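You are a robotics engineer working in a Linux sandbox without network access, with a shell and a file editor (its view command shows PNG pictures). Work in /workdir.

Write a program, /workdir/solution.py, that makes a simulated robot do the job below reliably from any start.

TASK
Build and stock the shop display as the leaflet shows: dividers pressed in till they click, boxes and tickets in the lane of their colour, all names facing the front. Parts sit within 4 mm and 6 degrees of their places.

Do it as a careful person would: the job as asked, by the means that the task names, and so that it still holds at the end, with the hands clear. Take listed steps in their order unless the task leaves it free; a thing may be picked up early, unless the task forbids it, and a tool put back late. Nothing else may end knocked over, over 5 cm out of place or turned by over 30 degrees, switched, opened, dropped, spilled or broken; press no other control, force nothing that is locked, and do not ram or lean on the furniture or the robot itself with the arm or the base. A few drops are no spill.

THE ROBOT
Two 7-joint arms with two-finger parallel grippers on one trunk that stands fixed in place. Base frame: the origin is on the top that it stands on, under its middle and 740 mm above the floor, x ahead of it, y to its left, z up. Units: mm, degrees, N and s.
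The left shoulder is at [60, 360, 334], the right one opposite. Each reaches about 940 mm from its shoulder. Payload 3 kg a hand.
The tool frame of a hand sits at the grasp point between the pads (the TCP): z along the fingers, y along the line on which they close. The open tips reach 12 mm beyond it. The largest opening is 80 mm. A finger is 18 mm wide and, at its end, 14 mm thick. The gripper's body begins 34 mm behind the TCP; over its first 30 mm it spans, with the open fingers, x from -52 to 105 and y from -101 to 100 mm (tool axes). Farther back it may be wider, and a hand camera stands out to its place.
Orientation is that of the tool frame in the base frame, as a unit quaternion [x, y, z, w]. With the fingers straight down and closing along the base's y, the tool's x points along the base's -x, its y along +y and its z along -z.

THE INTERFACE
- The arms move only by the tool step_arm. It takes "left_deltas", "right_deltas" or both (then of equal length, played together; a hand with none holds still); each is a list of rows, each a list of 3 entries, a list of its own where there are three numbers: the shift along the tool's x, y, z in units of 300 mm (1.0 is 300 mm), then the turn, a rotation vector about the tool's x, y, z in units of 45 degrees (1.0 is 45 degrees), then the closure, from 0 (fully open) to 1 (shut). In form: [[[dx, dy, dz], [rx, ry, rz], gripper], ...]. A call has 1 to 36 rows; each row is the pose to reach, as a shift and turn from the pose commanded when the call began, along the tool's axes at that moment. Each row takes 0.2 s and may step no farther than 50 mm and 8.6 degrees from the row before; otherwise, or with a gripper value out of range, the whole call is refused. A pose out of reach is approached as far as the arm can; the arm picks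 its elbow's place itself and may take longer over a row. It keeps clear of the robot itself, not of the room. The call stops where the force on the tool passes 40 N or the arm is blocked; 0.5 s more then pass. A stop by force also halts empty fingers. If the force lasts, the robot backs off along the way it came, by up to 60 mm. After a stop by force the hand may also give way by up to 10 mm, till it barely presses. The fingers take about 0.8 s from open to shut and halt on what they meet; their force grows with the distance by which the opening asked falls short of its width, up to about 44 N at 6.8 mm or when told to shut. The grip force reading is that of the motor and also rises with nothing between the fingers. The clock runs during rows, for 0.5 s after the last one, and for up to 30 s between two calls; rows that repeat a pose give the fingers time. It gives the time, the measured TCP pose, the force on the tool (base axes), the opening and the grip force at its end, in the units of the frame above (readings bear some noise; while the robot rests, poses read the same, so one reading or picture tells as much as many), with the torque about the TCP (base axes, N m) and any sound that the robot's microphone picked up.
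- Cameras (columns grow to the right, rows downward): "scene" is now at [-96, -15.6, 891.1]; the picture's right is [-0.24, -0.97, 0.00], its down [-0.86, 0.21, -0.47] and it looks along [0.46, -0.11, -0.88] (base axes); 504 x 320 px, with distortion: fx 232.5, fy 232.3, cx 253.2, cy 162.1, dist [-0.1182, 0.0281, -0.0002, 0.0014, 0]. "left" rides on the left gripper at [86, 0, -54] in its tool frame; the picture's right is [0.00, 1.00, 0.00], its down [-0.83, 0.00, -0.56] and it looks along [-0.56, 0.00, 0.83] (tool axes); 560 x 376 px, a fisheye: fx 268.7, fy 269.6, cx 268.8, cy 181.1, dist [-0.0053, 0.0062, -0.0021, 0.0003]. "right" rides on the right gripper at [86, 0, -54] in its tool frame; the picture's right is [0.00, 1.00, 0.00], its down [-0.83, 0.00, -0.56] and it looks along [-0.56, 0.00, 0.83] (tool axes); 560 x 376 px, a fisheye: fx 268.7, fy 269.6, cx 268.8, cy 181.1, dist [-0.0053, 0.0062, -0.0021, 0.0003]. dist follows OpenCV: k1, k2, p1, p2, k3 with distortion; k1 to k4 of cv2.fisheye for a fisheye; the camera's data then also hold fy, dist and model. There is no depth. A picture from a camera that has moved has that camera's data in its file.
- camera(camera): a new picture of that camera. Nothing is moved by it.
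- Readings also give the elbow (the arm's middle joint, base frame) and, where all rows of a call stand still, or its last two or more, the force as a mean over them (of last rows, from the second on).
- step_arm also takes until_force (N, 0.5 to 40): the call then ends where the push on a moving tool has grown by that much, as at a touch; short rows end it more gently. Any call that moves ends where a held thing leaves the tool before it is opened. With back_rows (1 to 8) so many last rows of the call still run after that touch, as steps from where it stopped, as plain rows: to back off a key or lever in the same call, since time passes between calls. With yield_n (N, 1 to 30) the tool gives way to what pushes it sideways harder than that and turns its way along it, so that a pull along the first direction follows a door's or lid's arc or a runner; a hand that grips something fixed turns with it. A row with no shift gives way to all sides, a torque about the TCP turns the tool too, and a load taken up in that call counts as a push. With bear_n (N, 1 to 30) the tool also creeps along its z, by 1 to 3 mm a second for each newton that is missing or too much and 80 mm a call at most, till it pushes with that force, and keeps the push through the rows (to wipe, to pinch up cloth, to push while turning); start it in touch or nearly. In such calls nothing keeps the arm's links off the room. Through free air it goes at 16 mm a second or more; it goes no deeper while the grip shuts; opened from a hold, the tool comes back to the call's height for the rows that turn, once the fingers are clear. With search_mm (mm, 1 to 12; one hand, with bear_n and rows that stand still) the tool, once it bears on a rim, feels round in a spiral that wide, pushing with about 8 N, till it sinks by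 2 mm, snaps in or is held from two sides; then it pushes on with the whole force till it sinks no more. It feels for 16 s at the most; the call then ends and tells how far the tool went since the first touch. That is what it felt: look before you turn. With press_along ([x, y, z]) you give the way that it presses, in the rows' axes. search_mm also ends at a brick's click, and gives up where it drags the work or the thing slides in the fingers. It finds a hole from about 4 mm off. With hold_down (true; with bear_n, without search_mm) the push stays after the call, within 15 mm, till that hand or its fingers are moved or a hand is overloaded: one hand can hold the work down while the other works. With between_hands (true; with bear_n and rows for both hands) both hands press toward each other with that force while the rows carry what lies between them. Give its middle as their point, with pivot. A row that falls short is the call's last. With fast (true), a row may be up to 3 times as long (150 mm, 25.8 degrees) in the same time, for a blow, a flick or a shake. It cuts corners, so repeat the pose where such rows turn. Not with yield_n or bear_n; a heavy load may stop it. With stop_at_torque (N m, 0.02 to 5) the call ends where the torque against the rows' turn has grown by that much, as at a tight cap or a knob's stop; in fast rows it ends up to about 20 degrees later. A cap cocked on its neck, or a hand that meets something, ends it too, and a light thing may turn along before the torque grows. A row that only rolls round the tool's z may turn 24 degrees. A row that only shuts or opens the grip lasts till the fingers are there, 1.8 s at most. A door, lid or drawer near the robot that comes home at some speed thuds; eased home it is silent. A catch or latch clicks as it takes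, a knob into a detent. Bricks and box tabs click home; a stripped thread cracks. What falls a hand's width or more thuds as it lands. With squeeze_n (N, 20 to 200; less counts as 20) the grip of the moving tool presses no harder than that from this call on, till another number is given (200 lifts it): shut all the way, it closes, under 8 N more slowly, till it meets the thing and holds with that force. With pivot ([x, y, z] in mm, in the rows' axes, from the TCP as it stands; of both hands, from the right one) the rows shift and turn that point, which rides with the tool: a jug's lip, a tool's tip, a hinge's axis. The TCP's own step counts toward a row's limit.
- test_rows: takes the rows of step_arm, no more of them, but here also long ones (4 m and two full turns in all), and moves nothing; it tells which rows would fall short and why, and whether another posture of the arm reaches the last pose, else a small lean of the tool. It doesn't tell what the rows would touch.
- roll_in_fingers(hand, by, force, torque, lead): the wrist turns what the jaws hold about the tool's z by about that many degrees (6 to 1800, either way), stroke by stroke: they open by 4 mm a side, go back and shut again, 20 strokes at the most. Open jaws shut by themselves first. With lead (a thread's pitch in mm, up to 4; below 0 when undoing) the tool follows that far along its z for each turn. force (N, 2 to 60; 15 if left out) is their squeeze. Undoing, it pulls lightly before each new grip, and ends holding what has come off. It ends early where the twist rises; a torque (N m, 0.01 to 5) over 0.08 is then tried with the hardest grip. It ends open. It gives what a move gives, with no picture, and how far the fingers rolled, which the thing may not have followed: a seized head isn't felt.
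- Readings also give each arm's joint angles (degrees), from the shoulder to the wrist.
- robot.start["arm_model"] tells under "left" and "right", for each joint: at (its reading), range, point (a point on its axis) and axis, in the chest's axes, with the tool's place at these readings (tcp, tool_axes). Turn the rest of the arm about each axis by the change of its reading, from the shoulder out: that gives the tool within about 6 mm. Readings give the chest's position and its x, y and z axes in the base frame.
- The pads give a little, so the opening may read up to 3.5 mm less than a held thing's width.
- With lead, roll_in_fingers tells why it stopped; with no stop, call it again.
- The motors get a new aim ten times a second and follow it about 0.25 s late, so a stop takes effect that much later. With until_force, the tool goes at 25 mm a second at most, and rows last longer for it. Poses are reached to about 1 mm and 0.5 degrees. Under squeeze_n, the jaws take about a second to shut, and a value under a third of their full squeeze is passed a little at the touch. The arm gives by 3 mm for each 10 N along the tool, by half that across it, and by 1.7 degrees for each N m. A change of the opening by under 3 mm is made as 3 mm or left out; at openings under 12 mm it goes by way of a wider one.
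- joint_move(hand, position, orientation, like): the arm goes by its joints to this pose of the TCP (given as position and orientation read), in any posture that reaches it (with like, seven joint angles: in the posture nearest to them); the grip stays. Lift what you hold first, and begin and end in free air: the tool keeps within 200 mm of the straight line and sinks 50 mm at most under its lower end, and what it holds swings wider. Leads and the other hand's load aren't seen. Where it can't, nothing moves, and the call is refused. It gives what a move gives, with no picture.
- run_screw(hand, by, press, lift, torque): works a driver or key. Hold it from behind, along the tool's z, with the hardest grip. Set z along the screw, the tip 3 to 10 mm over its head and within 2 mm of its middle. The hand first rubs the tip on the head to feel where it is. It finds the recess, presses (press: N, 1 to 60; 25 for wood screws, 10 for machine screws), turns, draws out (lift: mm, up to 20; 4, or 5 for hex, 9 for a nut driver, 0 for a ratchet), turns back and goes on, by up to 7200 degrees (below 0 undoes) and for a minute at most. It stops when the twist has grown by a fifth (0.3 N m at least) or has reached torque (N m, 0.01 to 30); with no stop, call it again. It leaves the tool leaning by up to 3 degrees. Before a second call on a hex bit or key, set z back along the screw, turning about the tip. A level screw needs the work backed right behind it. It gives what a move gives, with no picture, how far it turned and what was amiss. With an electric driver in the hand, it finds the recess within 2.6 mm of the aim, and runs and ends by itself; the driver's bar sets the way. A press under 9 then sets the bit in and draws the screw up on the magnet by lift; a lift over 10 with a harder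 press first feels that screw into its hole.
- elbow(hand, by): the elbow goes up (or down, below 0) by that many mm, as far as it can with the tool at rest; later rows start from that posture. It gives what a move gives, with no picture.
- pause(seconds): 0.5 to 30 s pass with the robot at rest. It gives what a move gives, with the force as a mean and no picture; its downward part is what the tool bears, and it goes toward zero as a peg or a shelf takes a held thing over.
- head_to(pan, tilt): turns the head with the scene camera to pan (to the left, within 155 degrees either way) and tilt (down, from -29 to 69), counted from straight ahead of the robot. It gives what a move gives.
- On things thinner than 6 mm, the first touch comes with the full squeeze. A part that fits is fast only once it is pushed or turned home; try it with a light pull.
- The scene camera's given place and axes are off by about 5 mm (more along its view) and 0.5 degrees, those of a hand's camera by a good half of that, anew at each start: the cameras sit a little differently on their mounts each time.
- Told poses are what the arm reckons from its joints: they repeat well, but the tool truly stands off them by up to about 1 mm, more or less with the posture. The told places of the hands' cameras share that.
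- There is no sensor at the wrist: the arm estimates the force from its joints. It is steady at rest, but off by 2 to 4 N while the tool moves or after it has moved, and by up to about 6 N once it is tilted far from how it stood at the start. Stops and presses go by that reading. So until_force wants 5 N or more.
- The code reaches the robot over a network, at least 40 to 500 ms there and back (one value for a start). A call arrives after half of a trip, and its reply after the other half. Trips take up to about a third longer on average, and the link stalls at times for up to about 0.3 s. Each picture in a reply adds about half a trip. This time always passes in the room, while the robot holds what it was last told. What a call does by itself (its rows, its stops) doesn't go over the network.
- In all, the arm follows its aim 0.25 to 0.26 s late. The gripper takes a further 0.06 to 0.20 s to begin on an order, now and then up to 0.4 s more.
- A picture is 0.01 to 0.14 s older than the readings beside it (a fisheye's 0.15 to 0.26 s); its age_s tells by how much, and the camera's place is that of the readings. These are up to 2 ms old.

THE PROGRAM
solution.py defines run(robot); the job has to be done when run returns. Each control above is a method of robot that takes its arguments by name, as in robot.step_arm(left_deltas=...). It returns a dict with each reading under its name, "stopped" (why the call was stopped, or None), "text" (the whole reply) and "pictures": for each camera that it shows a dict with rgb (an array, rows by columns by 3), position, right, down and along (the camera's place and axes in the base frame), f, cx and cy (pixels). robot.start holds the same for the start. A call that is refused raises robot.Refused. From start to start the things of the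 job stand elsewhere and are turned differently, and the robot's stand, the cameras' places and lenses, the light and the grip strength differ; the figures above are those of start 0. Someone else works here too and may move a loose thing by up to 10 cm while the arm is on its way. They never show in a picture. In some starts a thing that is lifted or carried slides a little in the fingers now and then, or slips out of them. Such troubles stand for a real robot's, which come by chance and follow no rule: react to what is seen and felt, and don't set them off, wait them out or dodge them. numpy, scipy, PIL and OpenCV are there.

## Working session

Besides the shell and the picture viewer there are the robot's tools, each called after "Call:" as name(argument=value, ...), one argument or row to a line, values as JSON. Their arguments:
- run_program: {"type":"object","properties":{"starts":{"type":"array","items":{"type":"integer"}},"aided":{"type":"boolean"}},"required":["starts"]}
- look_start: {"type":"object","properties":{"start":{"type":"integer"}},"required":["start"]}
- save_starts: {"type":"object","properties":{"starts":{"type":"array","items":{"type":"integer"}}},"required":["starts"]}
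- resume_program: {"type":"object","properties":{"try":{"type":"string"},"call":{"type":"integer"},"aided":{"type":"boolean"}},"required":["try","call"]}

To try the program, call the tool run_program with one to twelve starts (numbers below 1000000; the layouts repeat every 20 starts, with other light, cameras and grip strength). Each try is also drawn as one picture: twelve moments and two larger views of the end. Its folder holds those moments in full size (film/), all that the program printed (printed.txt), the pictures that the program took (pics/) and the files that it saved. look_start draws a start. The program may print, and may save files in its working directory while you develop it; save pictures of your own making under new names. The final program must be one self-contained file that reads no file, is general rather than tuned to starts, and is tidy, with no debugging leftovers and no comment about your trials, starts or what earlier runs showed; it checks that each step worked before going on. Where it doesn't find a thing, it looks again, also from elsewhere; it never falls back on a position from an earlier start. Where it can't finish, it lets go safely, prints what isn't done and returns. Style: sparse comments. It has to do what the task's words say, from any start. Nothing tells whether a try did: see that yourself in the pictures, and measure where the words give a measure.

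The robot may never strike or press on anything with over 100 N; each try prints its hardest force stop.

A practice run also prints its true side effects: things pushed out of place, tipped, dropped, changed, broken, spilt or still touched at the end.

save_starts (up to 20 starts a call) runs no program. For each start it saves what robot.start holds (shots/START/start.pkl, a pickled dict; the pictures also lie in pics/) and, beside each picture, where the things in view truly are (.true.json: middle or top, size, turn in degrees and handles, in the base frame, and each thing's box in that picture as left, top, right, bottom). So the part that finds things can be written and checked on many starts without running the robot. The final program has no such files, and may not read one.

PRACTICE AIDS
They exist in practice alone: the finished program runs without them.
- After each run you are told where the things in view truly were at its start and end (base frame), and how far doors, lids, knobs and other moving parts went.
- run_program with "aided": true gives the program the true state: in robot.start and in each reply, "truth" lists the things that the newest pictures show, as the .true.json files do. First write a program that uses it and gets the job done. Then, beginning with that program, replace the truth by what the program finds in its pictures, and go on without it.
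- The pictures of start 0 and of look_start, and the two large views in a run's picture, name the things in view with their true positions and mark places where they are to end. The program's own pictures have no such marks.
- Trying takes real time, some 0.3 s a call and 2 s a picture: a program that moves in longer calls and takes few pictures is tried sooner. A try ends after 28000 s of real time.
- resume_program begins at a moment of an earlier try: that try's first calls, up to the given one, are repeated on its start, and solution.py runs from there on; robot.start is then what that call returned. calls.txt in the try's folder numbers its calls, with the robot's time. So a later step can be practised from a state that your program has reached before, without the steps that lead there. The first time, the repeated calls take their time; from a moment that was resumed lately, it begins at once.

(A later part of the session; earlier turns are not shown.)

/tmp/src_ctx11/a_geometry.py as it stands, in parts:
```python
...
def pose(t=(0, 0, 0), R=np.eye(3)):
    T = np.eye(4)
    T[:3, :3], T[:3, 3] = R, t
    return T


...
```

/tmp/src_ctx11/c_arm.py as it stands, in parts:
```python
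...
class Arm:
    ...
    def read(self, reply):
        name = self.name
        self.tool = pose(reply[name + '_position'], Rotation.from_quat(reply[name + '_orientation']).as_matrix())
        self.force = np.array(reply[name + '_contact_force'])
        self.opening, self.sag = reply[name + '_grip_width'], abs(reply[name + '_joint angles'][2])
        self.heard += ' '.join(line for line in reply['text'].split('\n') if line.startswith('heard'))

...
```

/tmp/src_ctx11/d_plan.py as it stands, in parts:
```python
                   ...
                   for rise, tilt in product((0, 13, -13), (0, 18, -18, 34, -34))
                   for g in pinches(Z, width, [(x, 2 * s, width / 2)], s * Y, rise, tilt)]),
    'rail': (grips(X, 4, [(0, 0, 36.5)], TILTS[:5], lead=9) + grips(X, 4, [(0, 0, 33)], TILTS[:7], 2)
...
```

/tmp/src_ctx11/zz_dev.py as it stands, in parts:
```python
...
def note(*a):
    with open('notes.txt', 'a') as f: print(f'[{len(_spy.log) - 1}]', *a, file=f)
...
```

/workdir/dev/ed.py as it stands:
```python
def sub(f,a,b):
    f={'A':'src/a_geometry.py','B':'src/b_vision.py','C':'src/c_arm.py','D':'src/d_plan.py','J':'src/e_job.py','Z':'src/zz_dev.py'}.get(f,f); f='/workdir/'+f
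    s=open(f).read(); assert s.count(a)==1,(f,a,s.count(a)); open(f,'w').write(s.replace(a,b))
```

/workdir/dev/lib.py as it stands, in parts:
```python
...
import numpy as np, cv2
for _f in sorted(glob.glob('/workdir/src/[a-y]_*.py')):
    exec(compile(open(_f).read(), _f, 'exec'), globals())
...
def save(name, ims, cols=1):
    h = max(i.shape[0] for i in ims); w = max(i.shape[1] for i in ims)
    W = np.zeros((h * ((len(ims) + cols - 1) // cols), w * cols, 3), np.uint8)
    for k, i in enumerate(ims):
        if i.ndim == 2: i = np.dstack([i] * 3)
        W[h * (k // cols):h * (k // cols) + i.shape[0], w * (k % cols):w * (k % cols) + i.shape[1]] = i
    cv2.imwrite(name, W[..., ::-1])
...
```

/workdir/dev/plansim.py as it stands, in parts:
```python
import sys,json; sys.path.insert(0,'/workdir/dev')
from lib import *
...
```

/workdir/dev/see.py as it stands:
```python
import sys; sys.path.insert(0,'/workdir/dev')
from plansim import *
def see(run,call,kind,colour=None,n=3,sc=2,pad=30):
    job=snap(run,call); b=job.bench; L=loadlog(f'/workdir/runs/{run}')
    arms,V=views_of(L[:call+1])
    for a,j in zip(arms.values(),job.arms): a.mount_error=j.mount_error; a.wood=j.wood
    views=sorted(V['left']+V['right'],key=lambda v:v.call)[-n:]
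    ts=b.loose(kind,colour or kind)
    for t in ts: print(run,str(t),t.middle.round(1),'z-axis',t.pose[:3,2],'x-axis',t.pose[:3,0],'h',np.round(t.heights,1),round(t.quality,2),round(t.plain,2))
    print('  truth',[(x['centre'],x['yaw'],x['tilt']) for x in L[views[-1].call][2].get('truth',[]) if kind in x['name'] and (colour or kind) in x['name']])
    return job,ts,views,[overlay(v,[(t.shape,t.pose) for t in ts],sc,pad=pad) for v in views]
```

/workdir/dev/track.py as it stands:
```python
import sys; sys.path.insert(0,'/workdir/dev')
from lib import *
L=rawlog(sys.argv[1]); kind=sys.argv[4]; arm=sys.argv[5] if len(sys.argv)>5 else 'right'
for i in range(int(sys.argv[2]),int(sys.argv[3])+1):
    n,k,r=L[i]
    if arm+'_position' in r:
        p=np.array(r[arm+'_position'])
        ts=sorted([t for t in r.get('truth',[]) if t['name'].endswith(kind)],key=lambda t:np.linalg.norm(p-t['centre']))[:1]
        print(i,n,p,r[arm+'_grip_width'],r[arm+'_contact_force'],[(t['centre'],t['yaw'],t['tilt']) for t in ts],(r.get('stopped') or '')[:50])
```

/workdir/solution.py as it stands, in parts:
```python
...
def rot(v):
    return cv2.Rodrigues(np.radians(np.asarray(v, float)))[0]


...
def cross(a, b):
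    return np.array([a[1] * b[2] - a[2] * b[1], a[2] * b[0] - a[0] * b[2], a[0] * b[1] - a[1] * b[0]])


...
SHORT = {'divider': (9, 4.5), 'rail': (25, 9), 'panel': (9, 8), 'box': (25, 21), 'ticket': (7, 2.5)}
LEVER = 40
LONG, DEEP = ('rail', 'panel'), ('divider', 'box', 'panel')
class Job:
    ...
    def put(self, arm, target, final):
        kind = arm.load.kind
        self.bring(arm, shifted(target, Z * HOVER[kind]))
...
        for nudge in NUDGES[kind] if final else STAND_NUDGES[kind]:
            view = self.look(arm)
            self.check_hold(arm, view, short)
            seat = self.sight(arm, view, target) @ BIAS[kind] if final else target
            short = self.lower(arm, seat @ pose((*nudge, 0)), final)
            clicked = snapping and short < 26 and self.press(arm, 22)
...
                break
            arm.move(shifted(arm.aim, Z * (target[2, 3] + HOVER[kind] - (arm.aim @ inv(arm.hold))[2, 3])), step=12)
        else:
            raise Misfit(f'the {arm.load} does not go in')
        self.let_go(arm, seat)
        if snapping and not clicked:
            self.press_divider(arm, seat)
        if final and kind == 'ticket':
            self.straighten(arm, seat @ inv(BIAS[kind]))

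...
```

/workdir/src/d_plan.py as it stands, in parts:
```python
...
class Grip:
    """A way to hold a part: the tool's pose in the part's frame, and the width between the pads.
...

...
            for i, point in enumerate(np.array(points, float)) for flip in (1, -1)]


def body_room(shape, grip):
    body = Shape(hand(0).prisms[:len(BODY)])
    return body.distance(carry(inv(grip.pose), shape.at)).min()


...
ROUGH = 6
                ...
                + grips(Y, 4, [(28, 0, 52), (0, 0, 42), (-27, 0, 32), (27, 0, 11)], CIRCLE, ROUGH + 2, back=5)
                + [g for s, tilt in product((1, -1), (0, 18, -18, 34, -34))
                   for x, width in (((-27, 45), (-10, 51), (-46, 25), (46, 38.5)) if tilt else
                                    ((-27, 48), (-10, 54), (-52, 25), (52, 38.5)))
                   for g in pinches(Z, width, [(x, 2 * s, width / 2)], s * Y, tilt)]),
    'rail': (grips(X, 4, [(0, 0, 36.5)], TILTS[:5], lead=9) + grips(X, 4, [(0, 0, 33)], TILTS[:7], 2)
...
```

```bash
cd /workdir && cat > /tmp/e1.py <<'E'
import sys; sys.path.insert(0,'/workdir/dev')
from ed import sub
f='C' if 'def pinches' in open('/workdir/src/c_arm.py').read() else 'D'
p='/workdir/src/'+('c_arm.py' if f=='C' else 'd_plan.py'); s=open(p).read()
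a=s.index('def pinches'); b=s.index('def body_room')
s=s[:a]+'''def pinches(axis, width, points, down, tilt=0.0):
    """Grips across the edges of a part that lies flat; the points lie in its lower face."""
    approach = rot(axis * tilt) @ down
    tip = 14 * approach - 9 * np.sign(tilt) * np.cross(axis, approach)
    return [Grip(point - tip, flip * axis, approach, round(width), ROUGH + 0.3 * i + abs(tilt) / 10, sink=2.3)
            for i, point in enumerate(np.array(points, float)) for flip in (1, -1)]


'''+s[b:]
open(p,'w').write(s)
sub(f,'for s, rise, tilt in product((1, -1), (0, 13, -13), (0, 18, -18, 34, -34))','for s, tilt in product((1, -1), (0, 18, -18, 34, -34))')
sub(f,'s * Y, rise, tilt)','s * Y, tilt)')
sub('J','''        short, snapping = 0, final and kind == 'divider'
''','''        short, stops, snapping = 0, [], final and kind == 'divider'
''')
sub('J','''            if clicked or short < SHORT[kind][final]:
                break
''','''            stops.append(short)
            # On a stand, a part that has slid down in the fingers stops equally high wherever it is tried.
            level = not final and len(stops) > 2 and np.ptp(stops) < 1.5 and short < 13
            if clicked or level or short < SHORT[kind][final]:
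                break
''')
sub('J','LEVER = 30','LEVER = 40')
E
python /tmp/e1.py
cat > dev/build.sh <<'E'
#!/bin/bash
# build.sh [final|extra.py]
cd /workdir
if [ "$1" = final ]; then cat src/[a-y]_*.py | grep -v '^ *note(' > solution.py; else cat src/[a-y]_*.py $1 src/zz_dev.py > solution.py; fi
python -m py_compile solution.py && wc -l solution.py
E
dev/build.sh final && grep -c "note(\|truth" solution.py; grep -n "note(\|truth" solution.py | head; (timeout 500 python dev/plansim.py 0 1 7 10 2>&1 | cut -c1-330); dev/build.sh
```

```text
1904 solution.py
0
0: d:r+20 d:r+30 d:r+30 d:r+30 r:slide-100>r+0y-9 b:l+0 b:l+15 b:l+0 b:l+0 b:l+0 b:r+0 p:r+0 t:r+20far t:r+0>r-8 t:r+52>l+20far 8
1: d:r+20 d:r+30 d:r+30 d:r+30 r:slide+100>r-30y9>r+15y-9 b:l+15 b:r+0 b:l+0 b:l+0 b:l+0 b:r+0 p:r+0 t:r-8 t:r-15>r-8 t:r-30>r-15>r-8 31
7: d:r+30 d:r+30 d:r+30 d:r+20 r:slide-100>r+30y0>r+15y-9 b:l+0 b:r+0 b:r+0 b:r+0 b:l+0 b:r+0 p:r+0 t:l+20far t:r-8>l-8 t:r-8>l+30far 31
10: d:r+20 d:r+30 d:r+30 d:r+30 r:slide+130>r+0y-9 b:r+0 b:r+0 b:l+0 b:l+0Y b:l+15Y>r+0 b:r+0 p:r+0 t:r-8 t:r-15>r-8 t:r-30>r-15>r-8 10
2020 solution.py
```

Call:
run_program(
  starts=[184,185,188,190,191,194],
  aided=true,
)

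```text
start 184: the program ran to its end; ended at 1448 s after 752 calls; force stops 0; side effects: none; picture: runs/040_start184/film.png
truly, at the start (base frame, mm): front rail middle [434.0, -260.0, 26.0], turned -96.0 degrees; back panel middle [460.0, -260.0, 85.0], turned -90.0 degrees; teal floss box middle [338.0, 350.0, 45.0], turned -84.0 degrees; teal floss box middle [438.0, 180.0, 45.0], turned -100.0 degrees; teal price ticket middle [253.0, 270.0, 28.0], turned -90.0 degrees; orange plaster box middle [338.0, 265.0, 45.0], turned -20.0 degrees; orange plaster box middle [455.0, 331.0, 45.0], turned 96.0 degrees; orange price ticket middle [253.0, 190.0, 28.0], turned -90.0 degrees; purple cotton bud box middle [338.0, 180.0, 45.0], turned -98.0 degrees; purple cotton bud box middle [438.0, 265.0, 45.0], turned -76.0 degrees; purple price ticket middle [253.0, 350.0, 28.0], turned -90.0 degrees; lane divider middle [283.0, -175.0, 42.0], turned -90.0 degrees; lane divider middle [283.0, -231.0, 42.0], turned -90.0 degrees; lane divider middle [283.0, -287.0, 42.0], turned -90.0 degrees; lane divider middle [283.0, -343.0, 42.0], turned -90.0 degrees; display leaflet middle [623.0, 340.0, 133.0], turned -90.0 degrees
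truly, at the end (base frame, mm): front rail middle [308.0, 11.0, 35.0], turned -90.0 degrees; back panel middle [395.0, 10.0, 94.0], turned -90.0 degrees; teal floss box middle [374.0, 64.0, 90.0], turned -90.0 degrees; teal floss box middle [331.0, 63.0, 66.0], turned -91.0 degrees; teal price ticket middle [307.0, 65.0, 41.0], turned -90.0 degrees; orange plaster box middle [330.0, 9.0, 66.0], turned -90.0 degrees; orange plaster box middle [373.0, 8.0, 90.0], turned -90.0 degrees; orange price ticket middle [307.0, 11.0, 41.0], turned -90.0 degrees; purple cotton bud box middle [331.0, -45.0, 66.0], turned -90.0 degrees; purple cotton bud box middle [373.0, -45.0, 90.0], turned -91.0 degrees; purple price ticket middle [307.0, -43.0, 41.0], turned -90.0 degrees; lane divider middle [353.0, 91.0, 51.0], turned -90.0 degrees; lane divider middle [353.0, 37.0, 51.0], turned -90.0 degrees; lane divider middle [353.0, -17.0, 51.0], turned -90.0 degrees; lane divider middle [353.0, -71.0, 51.0], turned -90.0 degrees
Trouble with the rail: no free way for the right hand.
Trouble with the purple ticket: the purple ticket is not where it was.
The display is built and stocked.

start 185: the program ran to its end; ended at 1012 s after 527 calls; force stops 0; side effects: none; picture: runs/040_start185/film.png
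truly, at the start (base frame, mm): front rail middle [376.0, -248.0, 26.0], turned -82.0 degrees; back panel middle [411.0, -310.0, 85.0], turned -90.0 degrees; teal floss box middle [288.0, 300.0, 45.0], turned -84.0 degrees; teal floss box middle [368.0, 143.0, 45.0], turned -80.0 degrees; teal price ticket middle [203.0, 220.0, 28.0], turned -90.0 degrees; orange plaster box middle [288.0, 215.0, 45.0], turned -20.0 degrees; orange plaster box middle [388.0, 300.0, 45.0], turned -90.0 degrees; orange price ticket middle [203.0, 140.0, 28.0], turned -90.0 degrees; purple cotton bud box middle [288.0, 130.0, 45.0], turned -98.0 degrees; purple cotton bud box middle [388.0, 215.0, 45.0], turned -76.0 degrees; purple price ticket middle [203.0, 300.0, 28.0], turned -90.0 degrees; lane divider middle [233.0, -225.0, 42.0], turned -90.0 degrees; lane divider middle [233.0, -281.0, 42.0], turned -90.0 degrees; lane divider middle [233.0, -337.0, 42.0], turned -90.0 degrees; lane divider middle [233.0, -393.0, 42.0], turned -90.0 degrees; display leaflet middle [559.0, 288.0, 133.0], turned -89.0 degrees
truly, at the end (base frame, mm): front rail middle [258.0, -40.0, 35.0], turned -90.0 degrees; back panel middle [345.0, -40.0, 94.0], turned -90.0 degrees; teal floss box middle [324.0, 13.0, 90.0], turned -90.0 degrees; teal floss box middle [281.0, 12.0, 66.0], turned -91.0 degrees; teal price ticket middle [257.0, 14.0, 41.0], turned -90.0 degrees; orange plaster box middle [281.0, -40.0, 66.0], turned -91.0 degrees; orange plaster box middle [324.0, -41.0, 90.0], turned -91.0 degrees; orange price ticket middle [257.0, -41.0, 41.0], turned -90.0 degrees; purple cotton bud box middle [280.0, -94.0, 66.0], turned -91.0 degrees; purple cotton bud box middle [324.0, -94.0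, 90.0], turned -90.0 degrees; purple price ticket middle [257.0, -94.0, 41.0], turned -90.0 degrees; lane divider middle [303.0, 41.0, 51.0], turned -90.0 degrees; lane divider middle [303.0, -13.0, 51.0], turned -90.0 degrees; lane divider middle [303.0, -67.0, 51.0], turned -90.0 degrees; lane divider middle [303.0, -121.0, 51.0], turned -90.0 degrees
The display is built and stocked.

start 188: the program ran to its end; ended at 974 s after 560 calls; force stops 0; side effects: none; picture: runs/040_start188/film.png
truly, at the start (base frame, mm): front rail middle [390.0, -260.0, 26.0], turned -90.0 degrees; back panel middle [460.0, -260.0, 85.0], turned -90.0 degrees; teal floss box middle [338.0, 350.0, 45.0], turned -84.0 degrees; teal floss box middle [456.0, 178.0, 45.0], turned 110.0 degrees; teal price ticket middle [253.0, 270.0, 28.0], turned -90.0 degrees; orange plaster box middle [338.0, 265.0, 45.0], turned -20.0 degrees; orange plaster box middle [438.0, 350.0, 45.0], turned -90.0 degrees; orange price ticket middle [253.0, 190.0, 28.0], turned -90.0 degrees; purple cotton bud box middle [351.0, 182.0, 45.0], turned 176.0 degrees; purple cotton bud box middle [438.0, 265.0, 45.0], turned -76.0 degrees; purple price ticket middle [253.0, 350.0, 28.0], turned -90.0 degrees; lane divider middle [283.0, -175.0, 42.0], turned -90.0 degrees; lane divider middle [283.0, -231.0, 42.0], turned -90.0 degrees; lane divider middle [283.0, -287.0, 42.0], turned -90.0 degrees; lane divider middle [283.0, -343.0, 42.0], turned -90.0 degrees; display leaflet middle [615.0, 350.0, 133.0], turned -92.0 degrees
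truly, at the end (base frame, mm): front rail middle [308.0, 11.0, 35.0], turned -90.0 degrees; back panel middle [395.0, 10.0, 94.0], turned -90.0 degrees; teal floss box middle [373.0, 65.0, 90.0], turned -90.0 degrees; teal floss box middle [331.0, 64.0, 66.0], turned -90.0 degrees; teal price ticket middle [307.0, 64.0, 41.0], turned -90.0 degrees; orange plaster box middle [330.0, 11.0, 66.0], turned -90.0 degrees; orange plaster box middle [373.0, 10.0, 90.0], turned -90.0 degrees; orange price ticket middle [308.0, 11.0, 41.0], turned -90.0 degrees; purple cotton bud box middle [330.0, -44.0, 66.0], turned -90.0 degrees; purple cotton bud box middle [373.0, -44.0, 90.0], turned -89.0 degrees; purple price ticket middle [308.0, -43.0, 41.0], turned -90.0 degrees; lane divider middle [353.0, 91.0, 51.0], turned -90.0 degrees; lane divider middle [353.0, 37.0, 51.0], turned -90.0 degrees; lane divider middle [353.0, -17.0, 51.0], turned -90.0 degrees; lane divider middle [353.0, -71.0, 51.0], turned -90.0 degrees
Trouble with the orange box: the orange box does not go in.
The display is built and stocked.

start 190: the program ran to its end; ended at 1974 s after 1078 calls; force stops 0; side effects: none; picture: runs/040_start190/film.png
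truly, at the start (base frame, mm): front rail middle [340.0, -260.0, 26.0], turned -90.0 degrees; back panel middle [410.0, -260.0, 85.0], turned -90.0 degrees; teal floss box middle [288.0, 350.0, 45.0], turned -84.0 degrees; teal floss box middle [388.0, 180.0, 45.0], turned -100.0 degrees; teal price ticket middle [203.0, 270.0, 28.0], turned -90.0 degrees; orange plaster box middle [288.0, 265.0, 45.0], turned -20.0 degrees; orange plaster box middle [370.0, 368.0, 45.0], turned 145.0 degrees; orange price ticket middle [203.0, 190.0, 28.0], turned -90.0 degrees; purple cotton bud box middle [304.0, 166.0, 45.0], turned 57.0 degrees; purple cotton bud box middle [388.0, 265.0, 45.0], turned -76.0 degrees; purple price ticket middle [203.0, 350.0, 28.0], turned -90.0 degrees; lane divider middle [233.0, -175.0, 42.0], turned -90.0 degrees; lane divider middle [233.0, -231.0, 42.0], turned -90.0 degrees; lane divider middle [233.0, -287.0, 42.0], turned -90.0 degrees; lane divider middle [233.0, -343.0, 42.0], turned -90.0 degrees; display leaflet middle [568.0, 325.0, 133.0], turned -92.0 degrees
truly, at the end (base frame, mm): front rail middle [258.0, 11.0, 35.0], turned -90.0 degrees; back panel middle [345.0, 10.0, 94.0], turned -90.0 degrees; teal floss box middle [323.0, 64.0, 90.0], turned -90.0 degrees; teal floss box middle [280.0, 63.0, 66.0], turned -90.0 degrees; teal price ticket middle [256.0, 64.0, 41.0], turned -90.0 degrees; orange plaster box middle [280.0, 11.0, 66.0], turned -90.0 degrees; orange plaster box middle [323.0, 10.0, 90.0], turned -90.0 degrees; orange price ticket middle [258.0, 10.0, 41.0], turned -90.0 degrees; purple cotton bud box middle [279.0, -42.0, 66.0], turned -90.0 degrees; purple cotton bud box middle [324.0, -43.0,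 90.0], turned -90.0 degrees; purple price ticket middle [225.0, 189.0, 17.0], turned -91.0 degrees; lane divider middle [303.0, 91.0, 51.0], turned -90.0 degrees; lane divider middle [303.0, 37.0, 51.0], turned -90.0 degrees; lane divider middle [303.0, -17.0, 51.0], turned -90.0 degrees; lane divider middle [303.0, -71.0, 51.0], turned -90.0 degrees
Trouble with the purple ticket: the purple ticket is not where it was.
Trouble with the purple ticket: the purple ticket is not where it was.
Trouble with the purple ticket: the fingers missed the purple ticket.
Trouble with the purple ticket: the fingers missed the purple ticket.
Trouble with the purple ticket: the fingers missed the purple ticket.
Trouble with the purple ticket: the purple ticket is not where it was.
Trouble with the purple ticket: the purple ticket is not where it was.
Stopped: too many attempts with the purple ticket failed. Not done: purple ticket.

start 191: the program ran to its end; ended at 1525 s after 737 calls; force stops 0; side effects: none; picture: runs/040_start191/film.png
truly, at the start (base frame, mm): front rail middle [337.0, -267.0, 26.0], turned -173.0 degrees; back panel middle [461.0, -410.0, 85.0], turned -90.0 degrees; teal floss box middle [338.0, 200.0, 45.0], turned -84.0 degrees; teal floss box middle [438.0, 30.0, 45.0], turned -100.0 degrees; teal price ticket middle [253.0, 120.0, 28.0], turned -90.0 degrees; orange plaster box middle [338.0, 115.0, 45.0], turned -20.0 degrees; orange plaster box middle [425.0, 217.0, 45.0], turned -169.0 degrees; orange price ticket middle [253.0, 40.0, 28.0], turned -90.0 degrees; purple cotton bud box middle [351.0, 51.0, 45.0], turned -80.0 degrees; purple cotton bud box middle [438.0, 115.0, 45.0], turned -76.0 degrees; purple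 price ticket middle [253.0, 200.0, 28.0], turned -90.0 degrees; lane divider middle [283.0, -325.0, 42.0], turned -90.0 degrees; lane divider middle [283.0, -381.0, 42.0], turned -90.0 degrees; lane divider middle [283.0, -437.0, 42.0], turned -90.0 degrees; lane divider middle [283.0, -493.0, 42.0], turned -90.0 degrees; display leaflet middle [617.0, 183.0, 133.0], turned -91.0 degrees
truly, at the end (base frame, mm): front rail middle [308.0, -140.0, 35.0], turned -90.0 degrees; back panel middle [395.0, -140.0, 94.0], turned -90.0 degrees; teal floss box middle [373.0, -85.0, 90.0], turned -90.0 degrees; teal floss box middle [330.0, -87.0, 66.0], turned -90.0 degrees; teal price ticket middle [308.0, -86.0, 41.0], turned -90.0 degrees; orange plaster box middle [374.0, -141.0, 90.0], turned -90.0 degrees; orange plaster box middle [330.0, -139.0, 66.0], turned -90.0 degrees; orange price ticket middle [307.0, -140.0, 41.0], turned -90.0 degrees; purple cotton bud box middle [329.0, -193.0, 66.0], turned -90.0 degrees; purple cotton bud box middle [372.0, -193.0, 90.0], turned -90.0 degrees; purple price ticket middle [307.0, -194.0, 41.0], turned -90.0 degrees; lane divider middle [353.0, -59.0, 51.0], turned -90.0 degrees; lane divider middle [353.0, -113.0, 51.0], turned -90.0 degrees; lane divider middle [353.0, -167.0, 51.0], turned -90.0 degrees; lane divider middle [353.0, -221.0, 51.0], turned -90.0 degrees; display base middle [353.0, -140.0, 34.0], turned -90.0 degrees
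Trouble with the rail: stopped in row 4 (right hand): the held thing left the tool.
Trouble with the orange box: stopped in row 6 (right hand): the held thing left the tool.
Trouble with the orange box: stopped in row 4 (left hand): the held thing left the tool.
Trouble with the orange box: the orange box is not where it was.
Trouble with the purple ticket: stopped in row 18 (right hand): the held thing left the tool.
The display is built and stocked.

start 194: the program ran to its end; ended at 1021 s after 493 calls; force stops 1, the hardest at 40 N; side effects: none; picture: runs/040_start194/film.png
truly, at the start (base frame, mm): front rail middle [390.0, -360.0, 26.0], turned -90.0 degrees; back panel middle [460.0, -360.0, 85.0], turned -90.0 degrees; teal floss box middle [338.0, 250.0, 45.0], turned -84.0 degrees; teal floss box middle [438.0, 80.0, 45.0], turned -100.0 degrees; teal price ticket middle [253.0, 170.0, 28.0], turned -90.0 degrees; orange plaster box middle [338.0, 165.0, 45.0], turned -20.0 degrees; orange plaster box middle [438.0, 250.0, 45.0], turned -90.0 degrees; orange price ticket middle [253.0, 90.0, 28.0], turned -90.0 degrees; purple cotton bud box middle [338.0, 80.0, 45.0], turned -98.0 degrees; purple cotton bud box middle [455.0, 184.0, 45.0], turned 48.0 degrees; purple price ticket middle [253.0, 250.0, 28.0], turned -90.0 degrees; lane divider middle [283.0, -275.0, 42.0], turned -90.0 degrees; lane divider middle [283.0, -331.0, 42.0], turned -90.0 degrees; lane divider middle [283.0, -387.0, 42.0], turned -90.0 degrees; lane divider middle [283.0, -443.0, 42.0], turned -90.0 degrees; display leaflet middle [615.0, 230.0, 133.0], turned -91.0 degrees
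truly, at the end (base frame, mm): front rail middle [307.0, -90.0, 35.0], turned -90.0 degrees; back panel middle [395.0, -90.0, 94.0], turned -90.0 degrees; teal floss box middle [373.0, -37.0, 90.0], turned -90.0 degrees; teal floss box middle [330.0, -37.0, 66.0], turned -90.0 degrees; teal price ticket middle [307.0, -36.0, 41.0], turned -90.0 degrees; orange plaster box middle [330.0, -91.0, 66.0], turned -90.0 degrees; orange plaster box middle [374.0, -90.0, 90.0], turned -90.0 degrees; orange price ticket middle [307.0, -91.0, 41.0], turned -90.0 degrees; purple cotton bud box middle [330.0, -143.0, 66.0], turned -90.0 degrees; purple cotton bud box middle [373.0, -145.0, 90.0], turned -90.0 degrees; purple price ticket middle [307.0, -144.0, 41.0], turned -90.0 degrees; lane divider middle [353.0, -10.0, 51.0], turned -90.0 degrees; lane divider middle [353.0, -64.0, 51.0], turned -90.0 degrees; lane divider middle [353.0, -118.0, 51.0], turned -90.0 degrees; lane divider middle [353.0, -172.0, 51.0], turned -90.0 degrees; display base middle [353.0, -91.0, 34.0], turned -90.0 degrees
The display is built and stocked.
```

```bash
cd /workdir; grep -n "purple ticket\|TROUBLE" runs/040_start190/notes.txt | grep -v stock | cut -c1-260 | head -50
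```

```text
171:[506] plan [('purple ticket', 'left', [0.0, 0.0, 34.0], 40, [201.0, 271.0, 9.0])] 12
172:[509] pick purple ticket left [ 0.  0. 34.] -0.0 [-0. 60.  0.] moved [ 0.64 -0.54  0.01] [ 0.    0.04 -0.37] 0.88 38 <err [ 0.8 -0.2  0.5] yaw -0 tilt 0>
173:[512] grasp purple ticket left 40 39.5 [-0.1 -0.5  4.1] <err [ 0.8 -0.2  0.5] yaw 0 tilt 0>
174:[516] held purple ticket <err [ 1.2 -0.2  0.4] yaw 0 tilt 0>
175:[516] hold purple ticket ([-0.6, -0.0, 0.3], [-0.0, 1.0, -0.0], 0.86, 32) ([-0.6, -0.0, 0.3], [-0.0, 1.0, -0.0], 0.86, 32)
178:[521] held purple ticket <err [ 1.  -0.1  0.4] yaw 0 tilt 0>
179:[521] hold purple ticket ([-0.8, 0.0, 0.4], [-0.0, 1.0, -0.0], 0.82, 29) ([-1.0, -0.0, -11.9], [-0.0, 1.0, -0.0], 0.73, 31)
182:[526] held purple ticket <err [1.  0.1 0.7] yaw 0 tilt 0>
183:[526] hold purple ticket ([-0.6, -0.0, 0.3], [-0.0, 1.0, -0.0], 0.81, 31) ([-0.4, -0.0, -11.0], [0.0, -0.0, -0.0], 0.76, 19)
186:[531] held purple ticket <err [0.4 0.1 0.9] yaw 0 tilt 0>
187:[531] hold purple ticket ([-0.7, -0.0, 0.4], [-0.0, 1.0, -0.0], 0.86, 36) ([-0.9, 0.0, -12.4], [-0.0, 1.0, -0.0], 0.79, 37)
190:[542] front purple ticket 0.852086503576655 0.8171704138026854 0.801282205592675 [-0.18 -8.19  0.79] <err [ 2.3 -0.2 -0.4] yaw 1 tilt 0>
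191:[551] plan [('purple ticket', 'right', [0.0, 0.0, 34.0], 40, [202.0, 190.0, 9.0])] 12
192:[555] pick purple ticket right [ 0.  0. 34.] 0.0 [ -11.   -0. -179.] moved [-1.97  0.15 -0.32] [ 0.02  0.01 -0.23] 0.82 62 <err [ 0.4 -0.  -0.7] yaw 1 tilt 0>
193:[558] grasp purple ticket right 40 39.5 [ 0.1  0.3 -0.9] <err [ 0.4 -0.  -0.7] yaw 1 tilt 0>
194:[562] held purple ticket <err [ 0.6  0.  -0.6] yaw 0 tilt 8>
195:[562] hold purple ticket ([-4.1, 0.2, 1.2], [0.0, 6.0, -0.0], 0.62, 28) ([-4.1, 0.2, 1.2], [0.0, 6.0, -0.0], 0.62, 28)
198:[567] held purple ticket <err [ 0.1  0.4 -1.1] yaw 0 tilt 9>
199:[567] hold purple ticket ([-5.3, 0.1, 0.1], [-0.0, 8.0, -0.0], 0.81, 33) ([-2.6, 0.0, -9.1], [-0.0, 2.0, -0.0], 0.34, -4)
202:[572] held purple ticket <err [ 0.8  0.1 -1.4] yaw 0 tilt 8>
203:[572] hold purple ticket ([-5.4, 0.0, 0.3], [-0.0, 8.0, -0.0], 0.81, 39) ([-3.9, 0.2, -8.5], [0.0, 3.0, -0.0], 0.46, -1)
207:[595] front purple ticket 0.852086503576655 0.7398953843978472 0.3733955558251387 [ 12.74   0.32 175.8 ] <err [-11.8   0.5   8.2] yaw 175 tilt 115>
208:[602] plan [('purple ticket', 'right', [-5.0, 0.0, 44.0], 40, [256.0, -43.0, 29.0])] 10
209:[605] pick purple ticket right [-5.17  0.   43.88] 0.0 [ 0. -8.  0.] moved [-6.52  1.23 -0.16] [-0.   -0.12  0.01] 0.1 62 <err [-22.1   2.5   8.8] yaw -1 tilt 115>
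210:[618] TROUBLE the purple ticket is not where it was
213:[650] front purple ticket 0.1450309516154814 0.08703055465542313 0.625609967892272 [-3.84 10.61  0.77] <err [-10.6   0.3   1.1] yaw -1 tilt 115>
214:[667] plan [('purple ticket', 'right', [5.0, 0.0, 3.0], 40, [398.0, -195.0, 224.0]), ('purple ticket', 'left', [0.0, 13.0, 32.0], 3, [201.0, 271.0, 9.0])] 35
215:[670] pick purple ticket right [4.95 0.   3.05] -0.0 [ -3. -15.   1.] moved [1.86 1.46 0.36] [ 1.14 -0.15 -1.42] 0.08 103 <err [-8.7  1.8  1.5] yaw -2 tilt 115>
216:[683] TROUBLE the purple ticket is not where it was
219:[716] front purple ticket 0.06367197113696753 0.3990220891032697 0.5077906709207569 [ 80.58   2.61 160.08] <err [-4.2  0.7  7.2] yaw -1 tilt 115>
220:[723] plan [('purple ticket', 'right', [-6.0, 0.0, 43.0], 40, [256.0, -43.0, 29.0])] 10
221:[726] pick purple ticket right [-5.6   0.   43.28] 0.0 [ 11.   1. 180.] moved [0.85 0.92 0.57] [ 0.77 -7.46  1.25] 0.53 94 <err [-3.3  1.6  7.8] yaw 0 tilt 115>
222:[729] grasp purple ticket right 40 0.0 [1.  0.  0.4] <err [-3.3  1.6  7.8] yaw 0 tilt 115>
223:[730] TROUBLE the fingers missed the purple ticket
226:[763] front purple ticket 0.0736025245574329 0.38737264087800244 0.44728984883063255 [ 84.79   1.68 158.34] <err [-4.6  1.1  7.3] yaw -1 tilt 115>
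227:[770] plan [('purple ticket', 'right', [-7.0, 0.0, 42.0], 40, [256.0, -43.0, 29.0])] 10
228:[773] pick purple ticket right [-7.5   0.   42.39] 0.0 [   4.   -0. -180.] moved [-2.83  0.26  1.75] [ 0.15 -4.43  0.79] 0.6 81 <err [-7.5  1.4  9. ] yaw -0 tilt 115>
229:[776] grasp purple ticket right 40 0.0 [ 0.7 -0.7 -0.1] <err [-7.5  1.4  9. ] yaw -0 tilt 115>
230:[777] TROUBLE the fingers missed the purple ticket
233:[810] front purple ticket 0.06687064206369418 0.40324583600616887 0.5463542547558581 [ 81.46   2.21 159.82] <err [-4.3  1.1  7.5] yaw -1 tilt 115>
234:[817] plan [('purple ticket', 'right', [-6.0, 0.0, 43.0], 40, [256.0, -43.0, 29.0])] 11
235:[820] pick purple ticket right [-5.6   0.   43.28] 0.0 [ 10.   1. 180.] moved [0.57 1.13 0.47] [ 0.59 -7.32  0.85] 0.52 94 <err [-3.8  2.2  8. ] yaw -0 tilt 115>
236:[823] grasp purple ticket right 40 0.0 [0.6 0.3 0.2] <err [-3.8  2.2  8. ] yaw -0 tilt 115>
237:[824] TROUBLE the fingers missed the purple ticket
242:[885] front purple ticket 0.3218202996726941 0.2676600798704564 0.17271575520778693 [-0.1   0.02 -9.76] <err [ 0.2  9.7 10. ] yaw -166 tilt 115>
243:[891] plan [('purple ticket', 'right', [1.0, -8.0, -16.0], 0, [284.0, 207.0, 28.0])] 99
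244:[894] pick purple ticket right [  0.99  -8.   -15.61] 0.0 [ 0.  0. -0.] moved [-0.21  1.03 -0.  ] [ 0.03  0.   -0.53] 0.62 17 <err [ 4.2 18.6  9.1] yaw -10 tilt 115>
245:[896] sweep purple ticket [81.  0.  0.] [187.8 207.9  36.2] [-0.8 -0.3 -0.2] <err [ 4.2 18.6  9.1] yaw -10 tilt 115>
246:[897] sweep purple ticket [81.  0.  0.] [187.8 207.9  36.3] [-0.7 -0.3 -0.4] <err [ 4.2 18.6  9.1] yaw -10 tilt 115>
247:[898] sweep purple ticket [81.  0.  0.] [269.5 208.   36.4] [-0.3  0.7 -0.9] <err [-2.8 18.6 11.1] yaw -8 tilt 110>
```

```bash
cd /workdir && grep -B6 -A1 "TROUBLE" runs/040_start184/notes.txt | cut -c1-230; grep -B12 "TROUBLE" runs/040_start188/notes.txt | cut -c1-200; grep -B4 -A4 STOP runs/040_start194/notes.txt | cut -c1-200
```

```text
[166] pick panel right [  0. -10. 145.] -0.0 [-3. -3. 90.] moved [-1.21  0.58 -0.06] [-0.02 -0.12  0.39] 0.73 120 <err [ 0.6  0.5 -1.3] yaw 0 tilt 5>
[169] grasp panel right 4 4.1 [ 1.3  1.2 -0.5] <err [-0.4  0.5 -1.3] yaw 0 tilt 4>
[174] STEP ('rail', 'rail', (-42, 0, 9)) 2
[185] plan [('rail', 'right', [0.0, -54.0, 33.0], 4, [328.0, -139.0, 8.0])] 22
[188] pick rail right [  0. -54.  33.] -0.0 [-2. -2. 84.] moved [-0.02  1.6  -0.01] [ 0.    0.01 -0.35] 0.78 221 <err [ 0.6  1.6 -0.8] yaw -0 tilt 0>
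[191] grasp rail right 4 3.3 [ 0.5 -1.1 -0.2] <err [-0.4  1.6 -0.8] yaw 1 tilt 2>
[192] TROUBLE no free way for the right hand
[197] held rail <err [-0.6  0.7 -0.9] yaw -0 tilt 2>
--
[635] lower ticket True 12.2 [ 1.7 -0.8  0.6] 
[636] lower ticket True 12.2 [ 1.7 -1.   0.5] 
[638] STEP ('ticket', 'purple', (-45.7, -54.0, 13)) 2
[650] front purple ticket 0.8654654039338936 0.9483911708213877 0.05970379054075674 [0.02 0.16 0.64] <err [-11.6   1.   16.4] yaw 1 tilt 90>
[657] plan [('purple ticket', 'right', [-5.0, 0.0, 44.0], 40, [308.0, -43.0, 29.0])] 9
[660] pick purple ticket right [-5.17  0.   43.88] 0.0 [ 13.   0. 179.] moved [ 4.47 -3.42 -0.17] [0.01 0.08 0.31] 0.0 62 <err [-20.7  -2.6  16.8] yaw 0 tilt 90>
[670] TROUBLE the purple ticket is not where it was
[689] stock [('purple ticket', array([282., 270.,  11.]), 179, 0.96, 0.0)]
[212] lower box True 36.8 [-1.4 -0.5 -0.6] 
[213] lower box True 36.0 [-1.   0.5 -0.7] 
[215] held orange box <err [ 0.1 -2.6 -0.4] yaw 1 tilt 6>
[215] hold orange box ([-0.1, 2.8, 1.0], [6.0, 0.0, -0.0], 0.83, 50) ([-0.3, 4.9, -35.7], [2.0, 0.0, 0.0], 0.47, 3)
[215] base [0.07 0.74 0.23] [-0.08  0.06  0.5 ] 0.86 264
[217] lower box True 35.4 [-0.7  0.3 -1.3] 
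[218] lower box True 34.9 [-1.3  0.7 -0.8] 
[220] held orange box <err [-0.4 -4.1 -1.3] yaw 0 tilt 8>
[220] hold orange box ([-0.3, 3.1, -0.6], [8.0, 0.0, 0.0], 0.79, 44) ([-0.3, 6.7, -35.1], [6.0, 0.0, 0.0], 0.48, 6)
[220] base [-0.27  0.56  0.21] [-0.09  0.05  0.5 ] 0.77 253
[222] lower box True 33.3 [-1.2  1.  -1.5] 
[223] lower box True 33.0 [-0.6  0.9 -1. ] 
[224] TROUBLE the orange box does not go in
[165] held rail <err [-0.1 -2.   0.1] yaw 0 tilt 0>
[165] hold rail ([-0.5, 0.2, -1.3], [1.0, -0.0, -0.0], 0.69, 44) ([-0.5, 0.2, -1.3], [1.0, -0.0, -0.0], 0.69, 44)
[165] base [ 0.17 -0.84  0.78] [0.03 0.05 0.05] 0.81 207
[167] lower rail True 32.7 [ 0.8 -1.1  1.4] 
[168] STOP stopped in row 3 (right hand): the force on the tool passed its limit at 40 N (the readings are from after the stop); the commanded pose is now the measured one
[168] lower rail True -1.4 [-0.3 -1.4  1. ] 
[171] confirm rail [ 0.22 -0.39 -0.06] [ 0.03 -0.5   0.12] 0.84 202 <err [-0.6 -1.1 -0.4] yaw 0 tilt 0> <err [-0.9 -0.7 -0.3] yaw -0 tilt 0>
[171] STEP ('box', 'purple', (-23, -54.0, 21)) 1
[173] plan [('purple box', 'right', [0.0, 0.0, 63.0], 26, [330.0, -145.0, 30.0])] 2
```

```bash
cd /workdir && sed -n 171,207p runs/040_start190/notes.txt | grep -v "hold purple" | cut -c1-170; python dev/track.py 040_start190 516 536 "purple price ticket" left | cut -c1-130;  python dev/track.py 040_start190 562 578 "purple price ticket" right | cut -c1-130; grep -B22 "^\[638\] STEP" runs/040_start184/notes.txt | grep -v "hold purple"| cut -c1-200
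```

```text
[506] plan [('purple ticket', 'left', [0.0, 0.0, 34.0], 40, [201.0, 271.0, 9.0])] 12
[509] pick purple ticket left [ 0.  0. 34.] -0.0 [-0. 60.  0.] moved [ 0.64 -0.54  0.01] [ 0.    0.04 -0.37] 0.88 38 <err [ 0.8 -0.2  0.5] yaw -0 tilt 0>
[512] grasp purple ticket left 40 39.5 [-0.1 -0.5  4.1] <err [ 0.8 -0.2  0.5] yaw 0 tilt 0>
[516] held purple ticket <err [ 1.2 -0.2  0.4] yaw 0 tilt 0>
[518] lower ticket True 12.4 [0.3 0.9 3.7] 
[519] lower ticket True 12.1 [2.3 2.  3.3] 
[521] held purple ticket <err [ 1.  -0.1  0.4] yaw 0 tilt 0>
[523] lower ticket True 12.3 [0.6 1.  3.4] 
[524] lower ticket True 10.9 [ 0.7 -0.4  2.3] 
[526] held purple ticket <err [1.  0.1 0.7] yaw 0 tilt 0>
[528] lower ticket True 12.6 [0.4 1.4 2.7] 
[529] lower ticket True 12.6 [1.  1.1 3.5] 
[531] held purple ticket <err [0.4 0.1 0.9] yaw 0 tilt 0>
[533] lower ticket True 0.6 [0.  0.6 3.3] 
[535] STEP ('ticket', 'purple', (-45.7, -54.0, 13)) 2
[542] front purple ticket 0.852086503576655 0.8171704138026854 0.801282205592675 [-0.18 -8.19  0.79] <err [ 2.3 -0.2 -0.4] yaw 1 tilt 0>
[551] plan [('purple ticket', 'right', [0.0, 0.0, 34.0], 40, [202.0, 190.0, 9.0])] 12
[555] pick purple ticket right [ 0.  0. 34.] 0.0 [ -11.   -0. -179.] moved [-1.97  0.15 -0.32] [ 0.02  0.01 -0.23] 0.82 62 <err [ 0.4 -0.  -0.7] yaw 1 tilt 0>
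[558] grasp purple ticket right 40 39.5 [ 0.1  0.3 -0.9] <err [ 0.4 -0.  -0.7] yaw 1 tilt 0>
[562] held purple ticket <err [ 0.6  0.  -0.6] yaw 0 tilt 8>
[564] lower ticket True 10.8 [ 0.  -0.2  0.4] 
[565] lower ticket True 10.8 [ 0.2 -0.3  0.2] 
[567] held purple ticket <err [ 0.1  0.4 -1.1] yaw 0 tilt 9>
[569] lower ticket True 10.8 [-0.9  0.   0.9] 
[570] lower ticket True 10.8 [-0.8 -0.6  1.1] 
[572] held purple ticket <err [ 0.8  0.1 -1.4] yaw 0 tilt 8>
[574] lower ticket True 10.8 [0.2 0.6 1. ] 
[575] lower ticket True 10.8 [0.1 0.8 0.8] 
[577] STEP ('ticket', 'purple', (-45.7, -54.0, 13)) 3
[595] front purple ticket 0.852086503576655 0.7398953843978472 0.3733955558251387 [ 12.74   0.32 175.8 ] <err [-11.8   0.5   8.2] yaw 175 tilt 115>
517 step_arm [201.5 270.8  60.6] 39.5 [1.3, 0.8, 4.1] [([200.0, 271.0, 45.0], -90.0, 1)] 
518 step_arm [202.  270.8  55.3] 39.5 [0.3, 0.9, 3.7] [([201.0, 271.0, 40.0], -90.0, 0)] stopped in row 8 (left hand): the force o
519 step_arm [202.1 270.7  55. ] 39.5 [2.3, 2.0, 3.3] [([201.0, 271.0, 40.0], -90.0, 0)] stopped in row 3 (left hand): the force o
520 step_arm [201.2 270.9  79.3] 39.5 [0.4, 1.5, 3.0] [([200.0, 271.0, 64.0], -90.0, 0)] 
522 step_arm [201.8 271.1  60.5] 39.5 [0.3, 0.6, 3.1] [([201.0, 271.0, 45.0], -90.0, 0)] 
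523 step_arm [202.  271.1  55.2] 39.5 [0.6, 1.0, 3.4] [([201.0, 271.0, 40.0], -90.0, 0)] stopped in row 7 (left hand): the force o
524 step_arm [203.3 270.9  53.8] 39.5 [0.7, -0.4, 2.3] [([202.0, 271.0, 38.0], -90.0, 0)] stopped in row 4 (left hand): the force 
525 step_arm [202.2 271.1  78.6] 39.5 [-0.9, -0.4, 1.9] [([201.0, 271.0, 63.0], -90.0, 0)] 
527 step_arm [199.2 270.8  60.8] 39.5 [1.8, 0.6, 3.4] [([198.0, 271.0, 46.0], -90.0, 0)] 
528 step_arm [199.9 270.8  55.5] 39.5 [0.4, 1.4, 2.7] [([199.0, 271.0, 40.0], -90.0, 0)] stopped in row 8 (left hand): the force o
529 step_arm [199.9 270.9  55.5] 39.5 [1.0, 1.1, 3.5] [([199.0, 271.0, 40.0], -90.0, 0)] stopped in row 2 (left hand): the force o
530 step_arm [199.5 271.1  78.8] 39.5 [0.7, 1.9, 1.2] [([199.0, 271.0, 63.0], -90.0, 0)] 
532 step_arm [204.  270.7  60.2] 39.5 [-1.7, 1.2, 3.9] [([203.0, 271.0, 45.0], -90.0, 0)] 
533 step_arm [204.2 270.8  43.5] 39.5 [0.0, 0.6, 3.3] [([203.0, 271.0, 28.0], -90.0, 0)] stopped in row 16 (left hand): the force 
534 step_arm [204.2 270.8  43.5] 49.3 [-0.3, 0.6, 2.8] [([203.0, 271.0, 28.0], -90.0, 0)] 
535 step_arm [203.7 271.3  98.1] 49.3 [0.4, 0.1, 3.3] [([203.0, 271.0, 28.0], -90.0, 0)] 
563 step_arm [203.  189.9  60.4] 39.5 [0.2, 0.2, 0.3] [([202.0, 190.0, 46.0], -90.0, 9)] 
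564 step_arm [203.2 190.3  53.8] 39.5 [0.0, -0.2, 0.4] [([202.0, 190.0, 40.0], -90.0, 9)] stopped in row 9 (right hand): the force
565 step_arm [203.3 190.3  53.8] 39.5 [0.2, -0.3, 0.2] [([202.0, 190.0, 40.0], -90.0, 9)] stopped in row 3 (right hand): the force
566 step_arm [202.8 190.4  78.9] 39.5 [0.0, 1.1, -0.8] [([202.0, 190.0, 65.0], -90.0, 9)] 
568 step_arm [203.8 190.4  60.8] 39.5 [-0.6, 0.0, 0.3] [([203.0, 190.0, 47.0], -90.0, 8)] 
569 step_arm [204.7 190.1  53.8] 39.5 [-0.9, 0.0, 0.9] [([203.0, 190.0, 40.0], -90.0, 8)] stopped in row 9 (right hand): the force
570 step_arm [204.8 190.   53.8] 39.5 [-0.8, -0.6, 1.1] [([204.0, 190.0, 40.0], -90.0, 8)] stopped in row 3 (right hand): the forc
571 step_arm [204.4 190.1  78.6] 39.5 [-0.1, -0.1, -0.5] [([203.0, 190.0, 65.0], -90.0, 8)] 
573 step_arm [201.6 190.4  61.1] 39.5 [-0.2, 0.5, -0.1] [([200.0, 190.0, 47.0], -90.0, 9)] 
574 step_arm [202.2 190.1  53.8] 39.5 [0.2, 0.6, 1.0] [([201.0, 190.0, 40.0], -90.0, 9)] stopped in row 9 (right hand): the force 
575 step_arm [202.2 190.2  53.8] 39.5 [0.1, 0.8, 0.8] [([201.0, 190.0, 40.0], -90.0, 9)] stopped in row 3 (right hand): the force 
576 step_arm [202.2 190.1  53.7] 49.3 [0.1, 1.0, 0.4] [([218.0, 189.0, 19.0], -89.0, 115)] 
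577 step_arm [201.5 190.4 109.6] 49.3 [-0.6, 0.1, 0.0] [([218.0, 189.0, 19.0], -89.0, 115)] 
[583] hold teal ticket ([1.0, 0.7, 1.3], [0.0, 1.0, 0.0], 0.94, 56) ([1.0, 0.7, 1.3], [0.0, 1.0, 0.0], 0.94, 56)
[583] base [-0.68  0.15 -0.27] [-0.02  0.08 -0.25] 0.52 102
[587] lower ticket False 0.1 [ 0.1 -0.6  1.2] 
[594] confirm teal ticket [3.02 0.15 0.1 ] [-0.01  0.07 -0.82] 0.61 72 <err [ 4.1 -0.2 -0.9] yaw -1 tilt 0> <err [ 1.1 -0.4 -1. ] yaw -0 tilt 0>
[604] confirm teal ticket [-0.09  0.74  0.41] [ 0.    0.03 -0.45] 0.94 183 <err [ 1.   0.4 -0.6] yaw -1 tilt 0> <err [ 1.1 -0.4 -1. ] yaw -0 tilt 0>
[604] STEP ('ticket', 'purple', (-45.7, -54.0, 13)) 1
[607] TEST right hand would fall short: row 5, 6 (row 5: the arm would meet the other arm; short by 11.0 mm and 8.0 degrees; another posture 
[611] plan [('purple ticket', 'right', [0.0, 0.0, 34.0], 40, [255.0, 271.0, 9.0])] 14
[615] pick purple ticket right [ 0.  0. 34.] 0.0 [ -0.   0. 180.] moved [ 1.13  0.1  -0.08] [-0.    0.01  0.08] 0.65 64 <err [ 1.7 -0.2  0.3] yaw -0 tilt 0>
[618] grasp purple ticket right 40 39.6 [ 0.6 -0.4  0.7] <err [ 1.7 -0.2  0.3] yaw -0 tilt 0>
[623] held purple ticket <err [-2.1 -0.4  0.2] yaw -0 tilt 0>
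[625] lower ticket True 12.3 [ 1.8 -1.   0.7] 
[626] lower ticket True 12.3 [ 1.7 -1.2  0.8] 
[628] held purple ticket <err [-2.  -0.   0.4] yaw 0 tilt 0>
[630] lower ticket True 12.2 [0.6 0.1 1. ] 
[631] lower ticket True 12.2 [ 0.8 -0.1  1.2] 
[633] held purple ticket <err [-2.3 -0.2  0.1] yaw 0 tilt 0>
[635] lower ticket True 12.2 [ 1.7 -0.8  0.6] 
[636] lower ticket True 12.2 [ 1.7 -1.   0.5] 
[638] STEP ('ticket', 'purple', (-45.7, -54.0, 13)) 2
```

```bash
cd /workdir && cat > /tmp/v1.py <<'E'
import sys; sys.path.insert(0,'/workdir/dev')
from see import *
job,ts,views,ims=see('040_start190',716,'ticket','purple',n=6,sc=3,pad=22)
print([v.call for v in views],[(h.pose[:3,3]) for h in job.bench.holders if 'ticket' in h.kind])
save('/tmp/v1.png',ims,3)
E
python /tmp/v1.py; grep "stock" runs/040_start190/notes.txt | tail -7 | cut -c1-150
```

```text
040_start190 purple ticket [209.9 189.5  26.5] z-axis [0.45 0.01 0.89] x-axis [-0.89 -0.01  0.45] h [ 8.7 44.4] 0.7 0.06
  truth [([218.0, 189.0, 19.0], -89.0, 115)]
[693, 696, 702, 706, 712, 716] [array([201.05, 270.93,   9.  ]), array([202.29, 190.25,   9.  ]), array([203.78, 349.75,   9.  ])]
[859] stock []
[872] stock [('purple ticket', array([222., 207.,  28.]), -11, 0.48, 0.32)]
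[917] stock []
[933] stock [('purple ticket', array([233., 193.,  28.]), -25, 0.5, 0.2)]
[994] stock []
[1010] stock [('purple ticket', array([232., 192.,  28.]), -27, 0.56, 0.25)]
[1074] stock []
```

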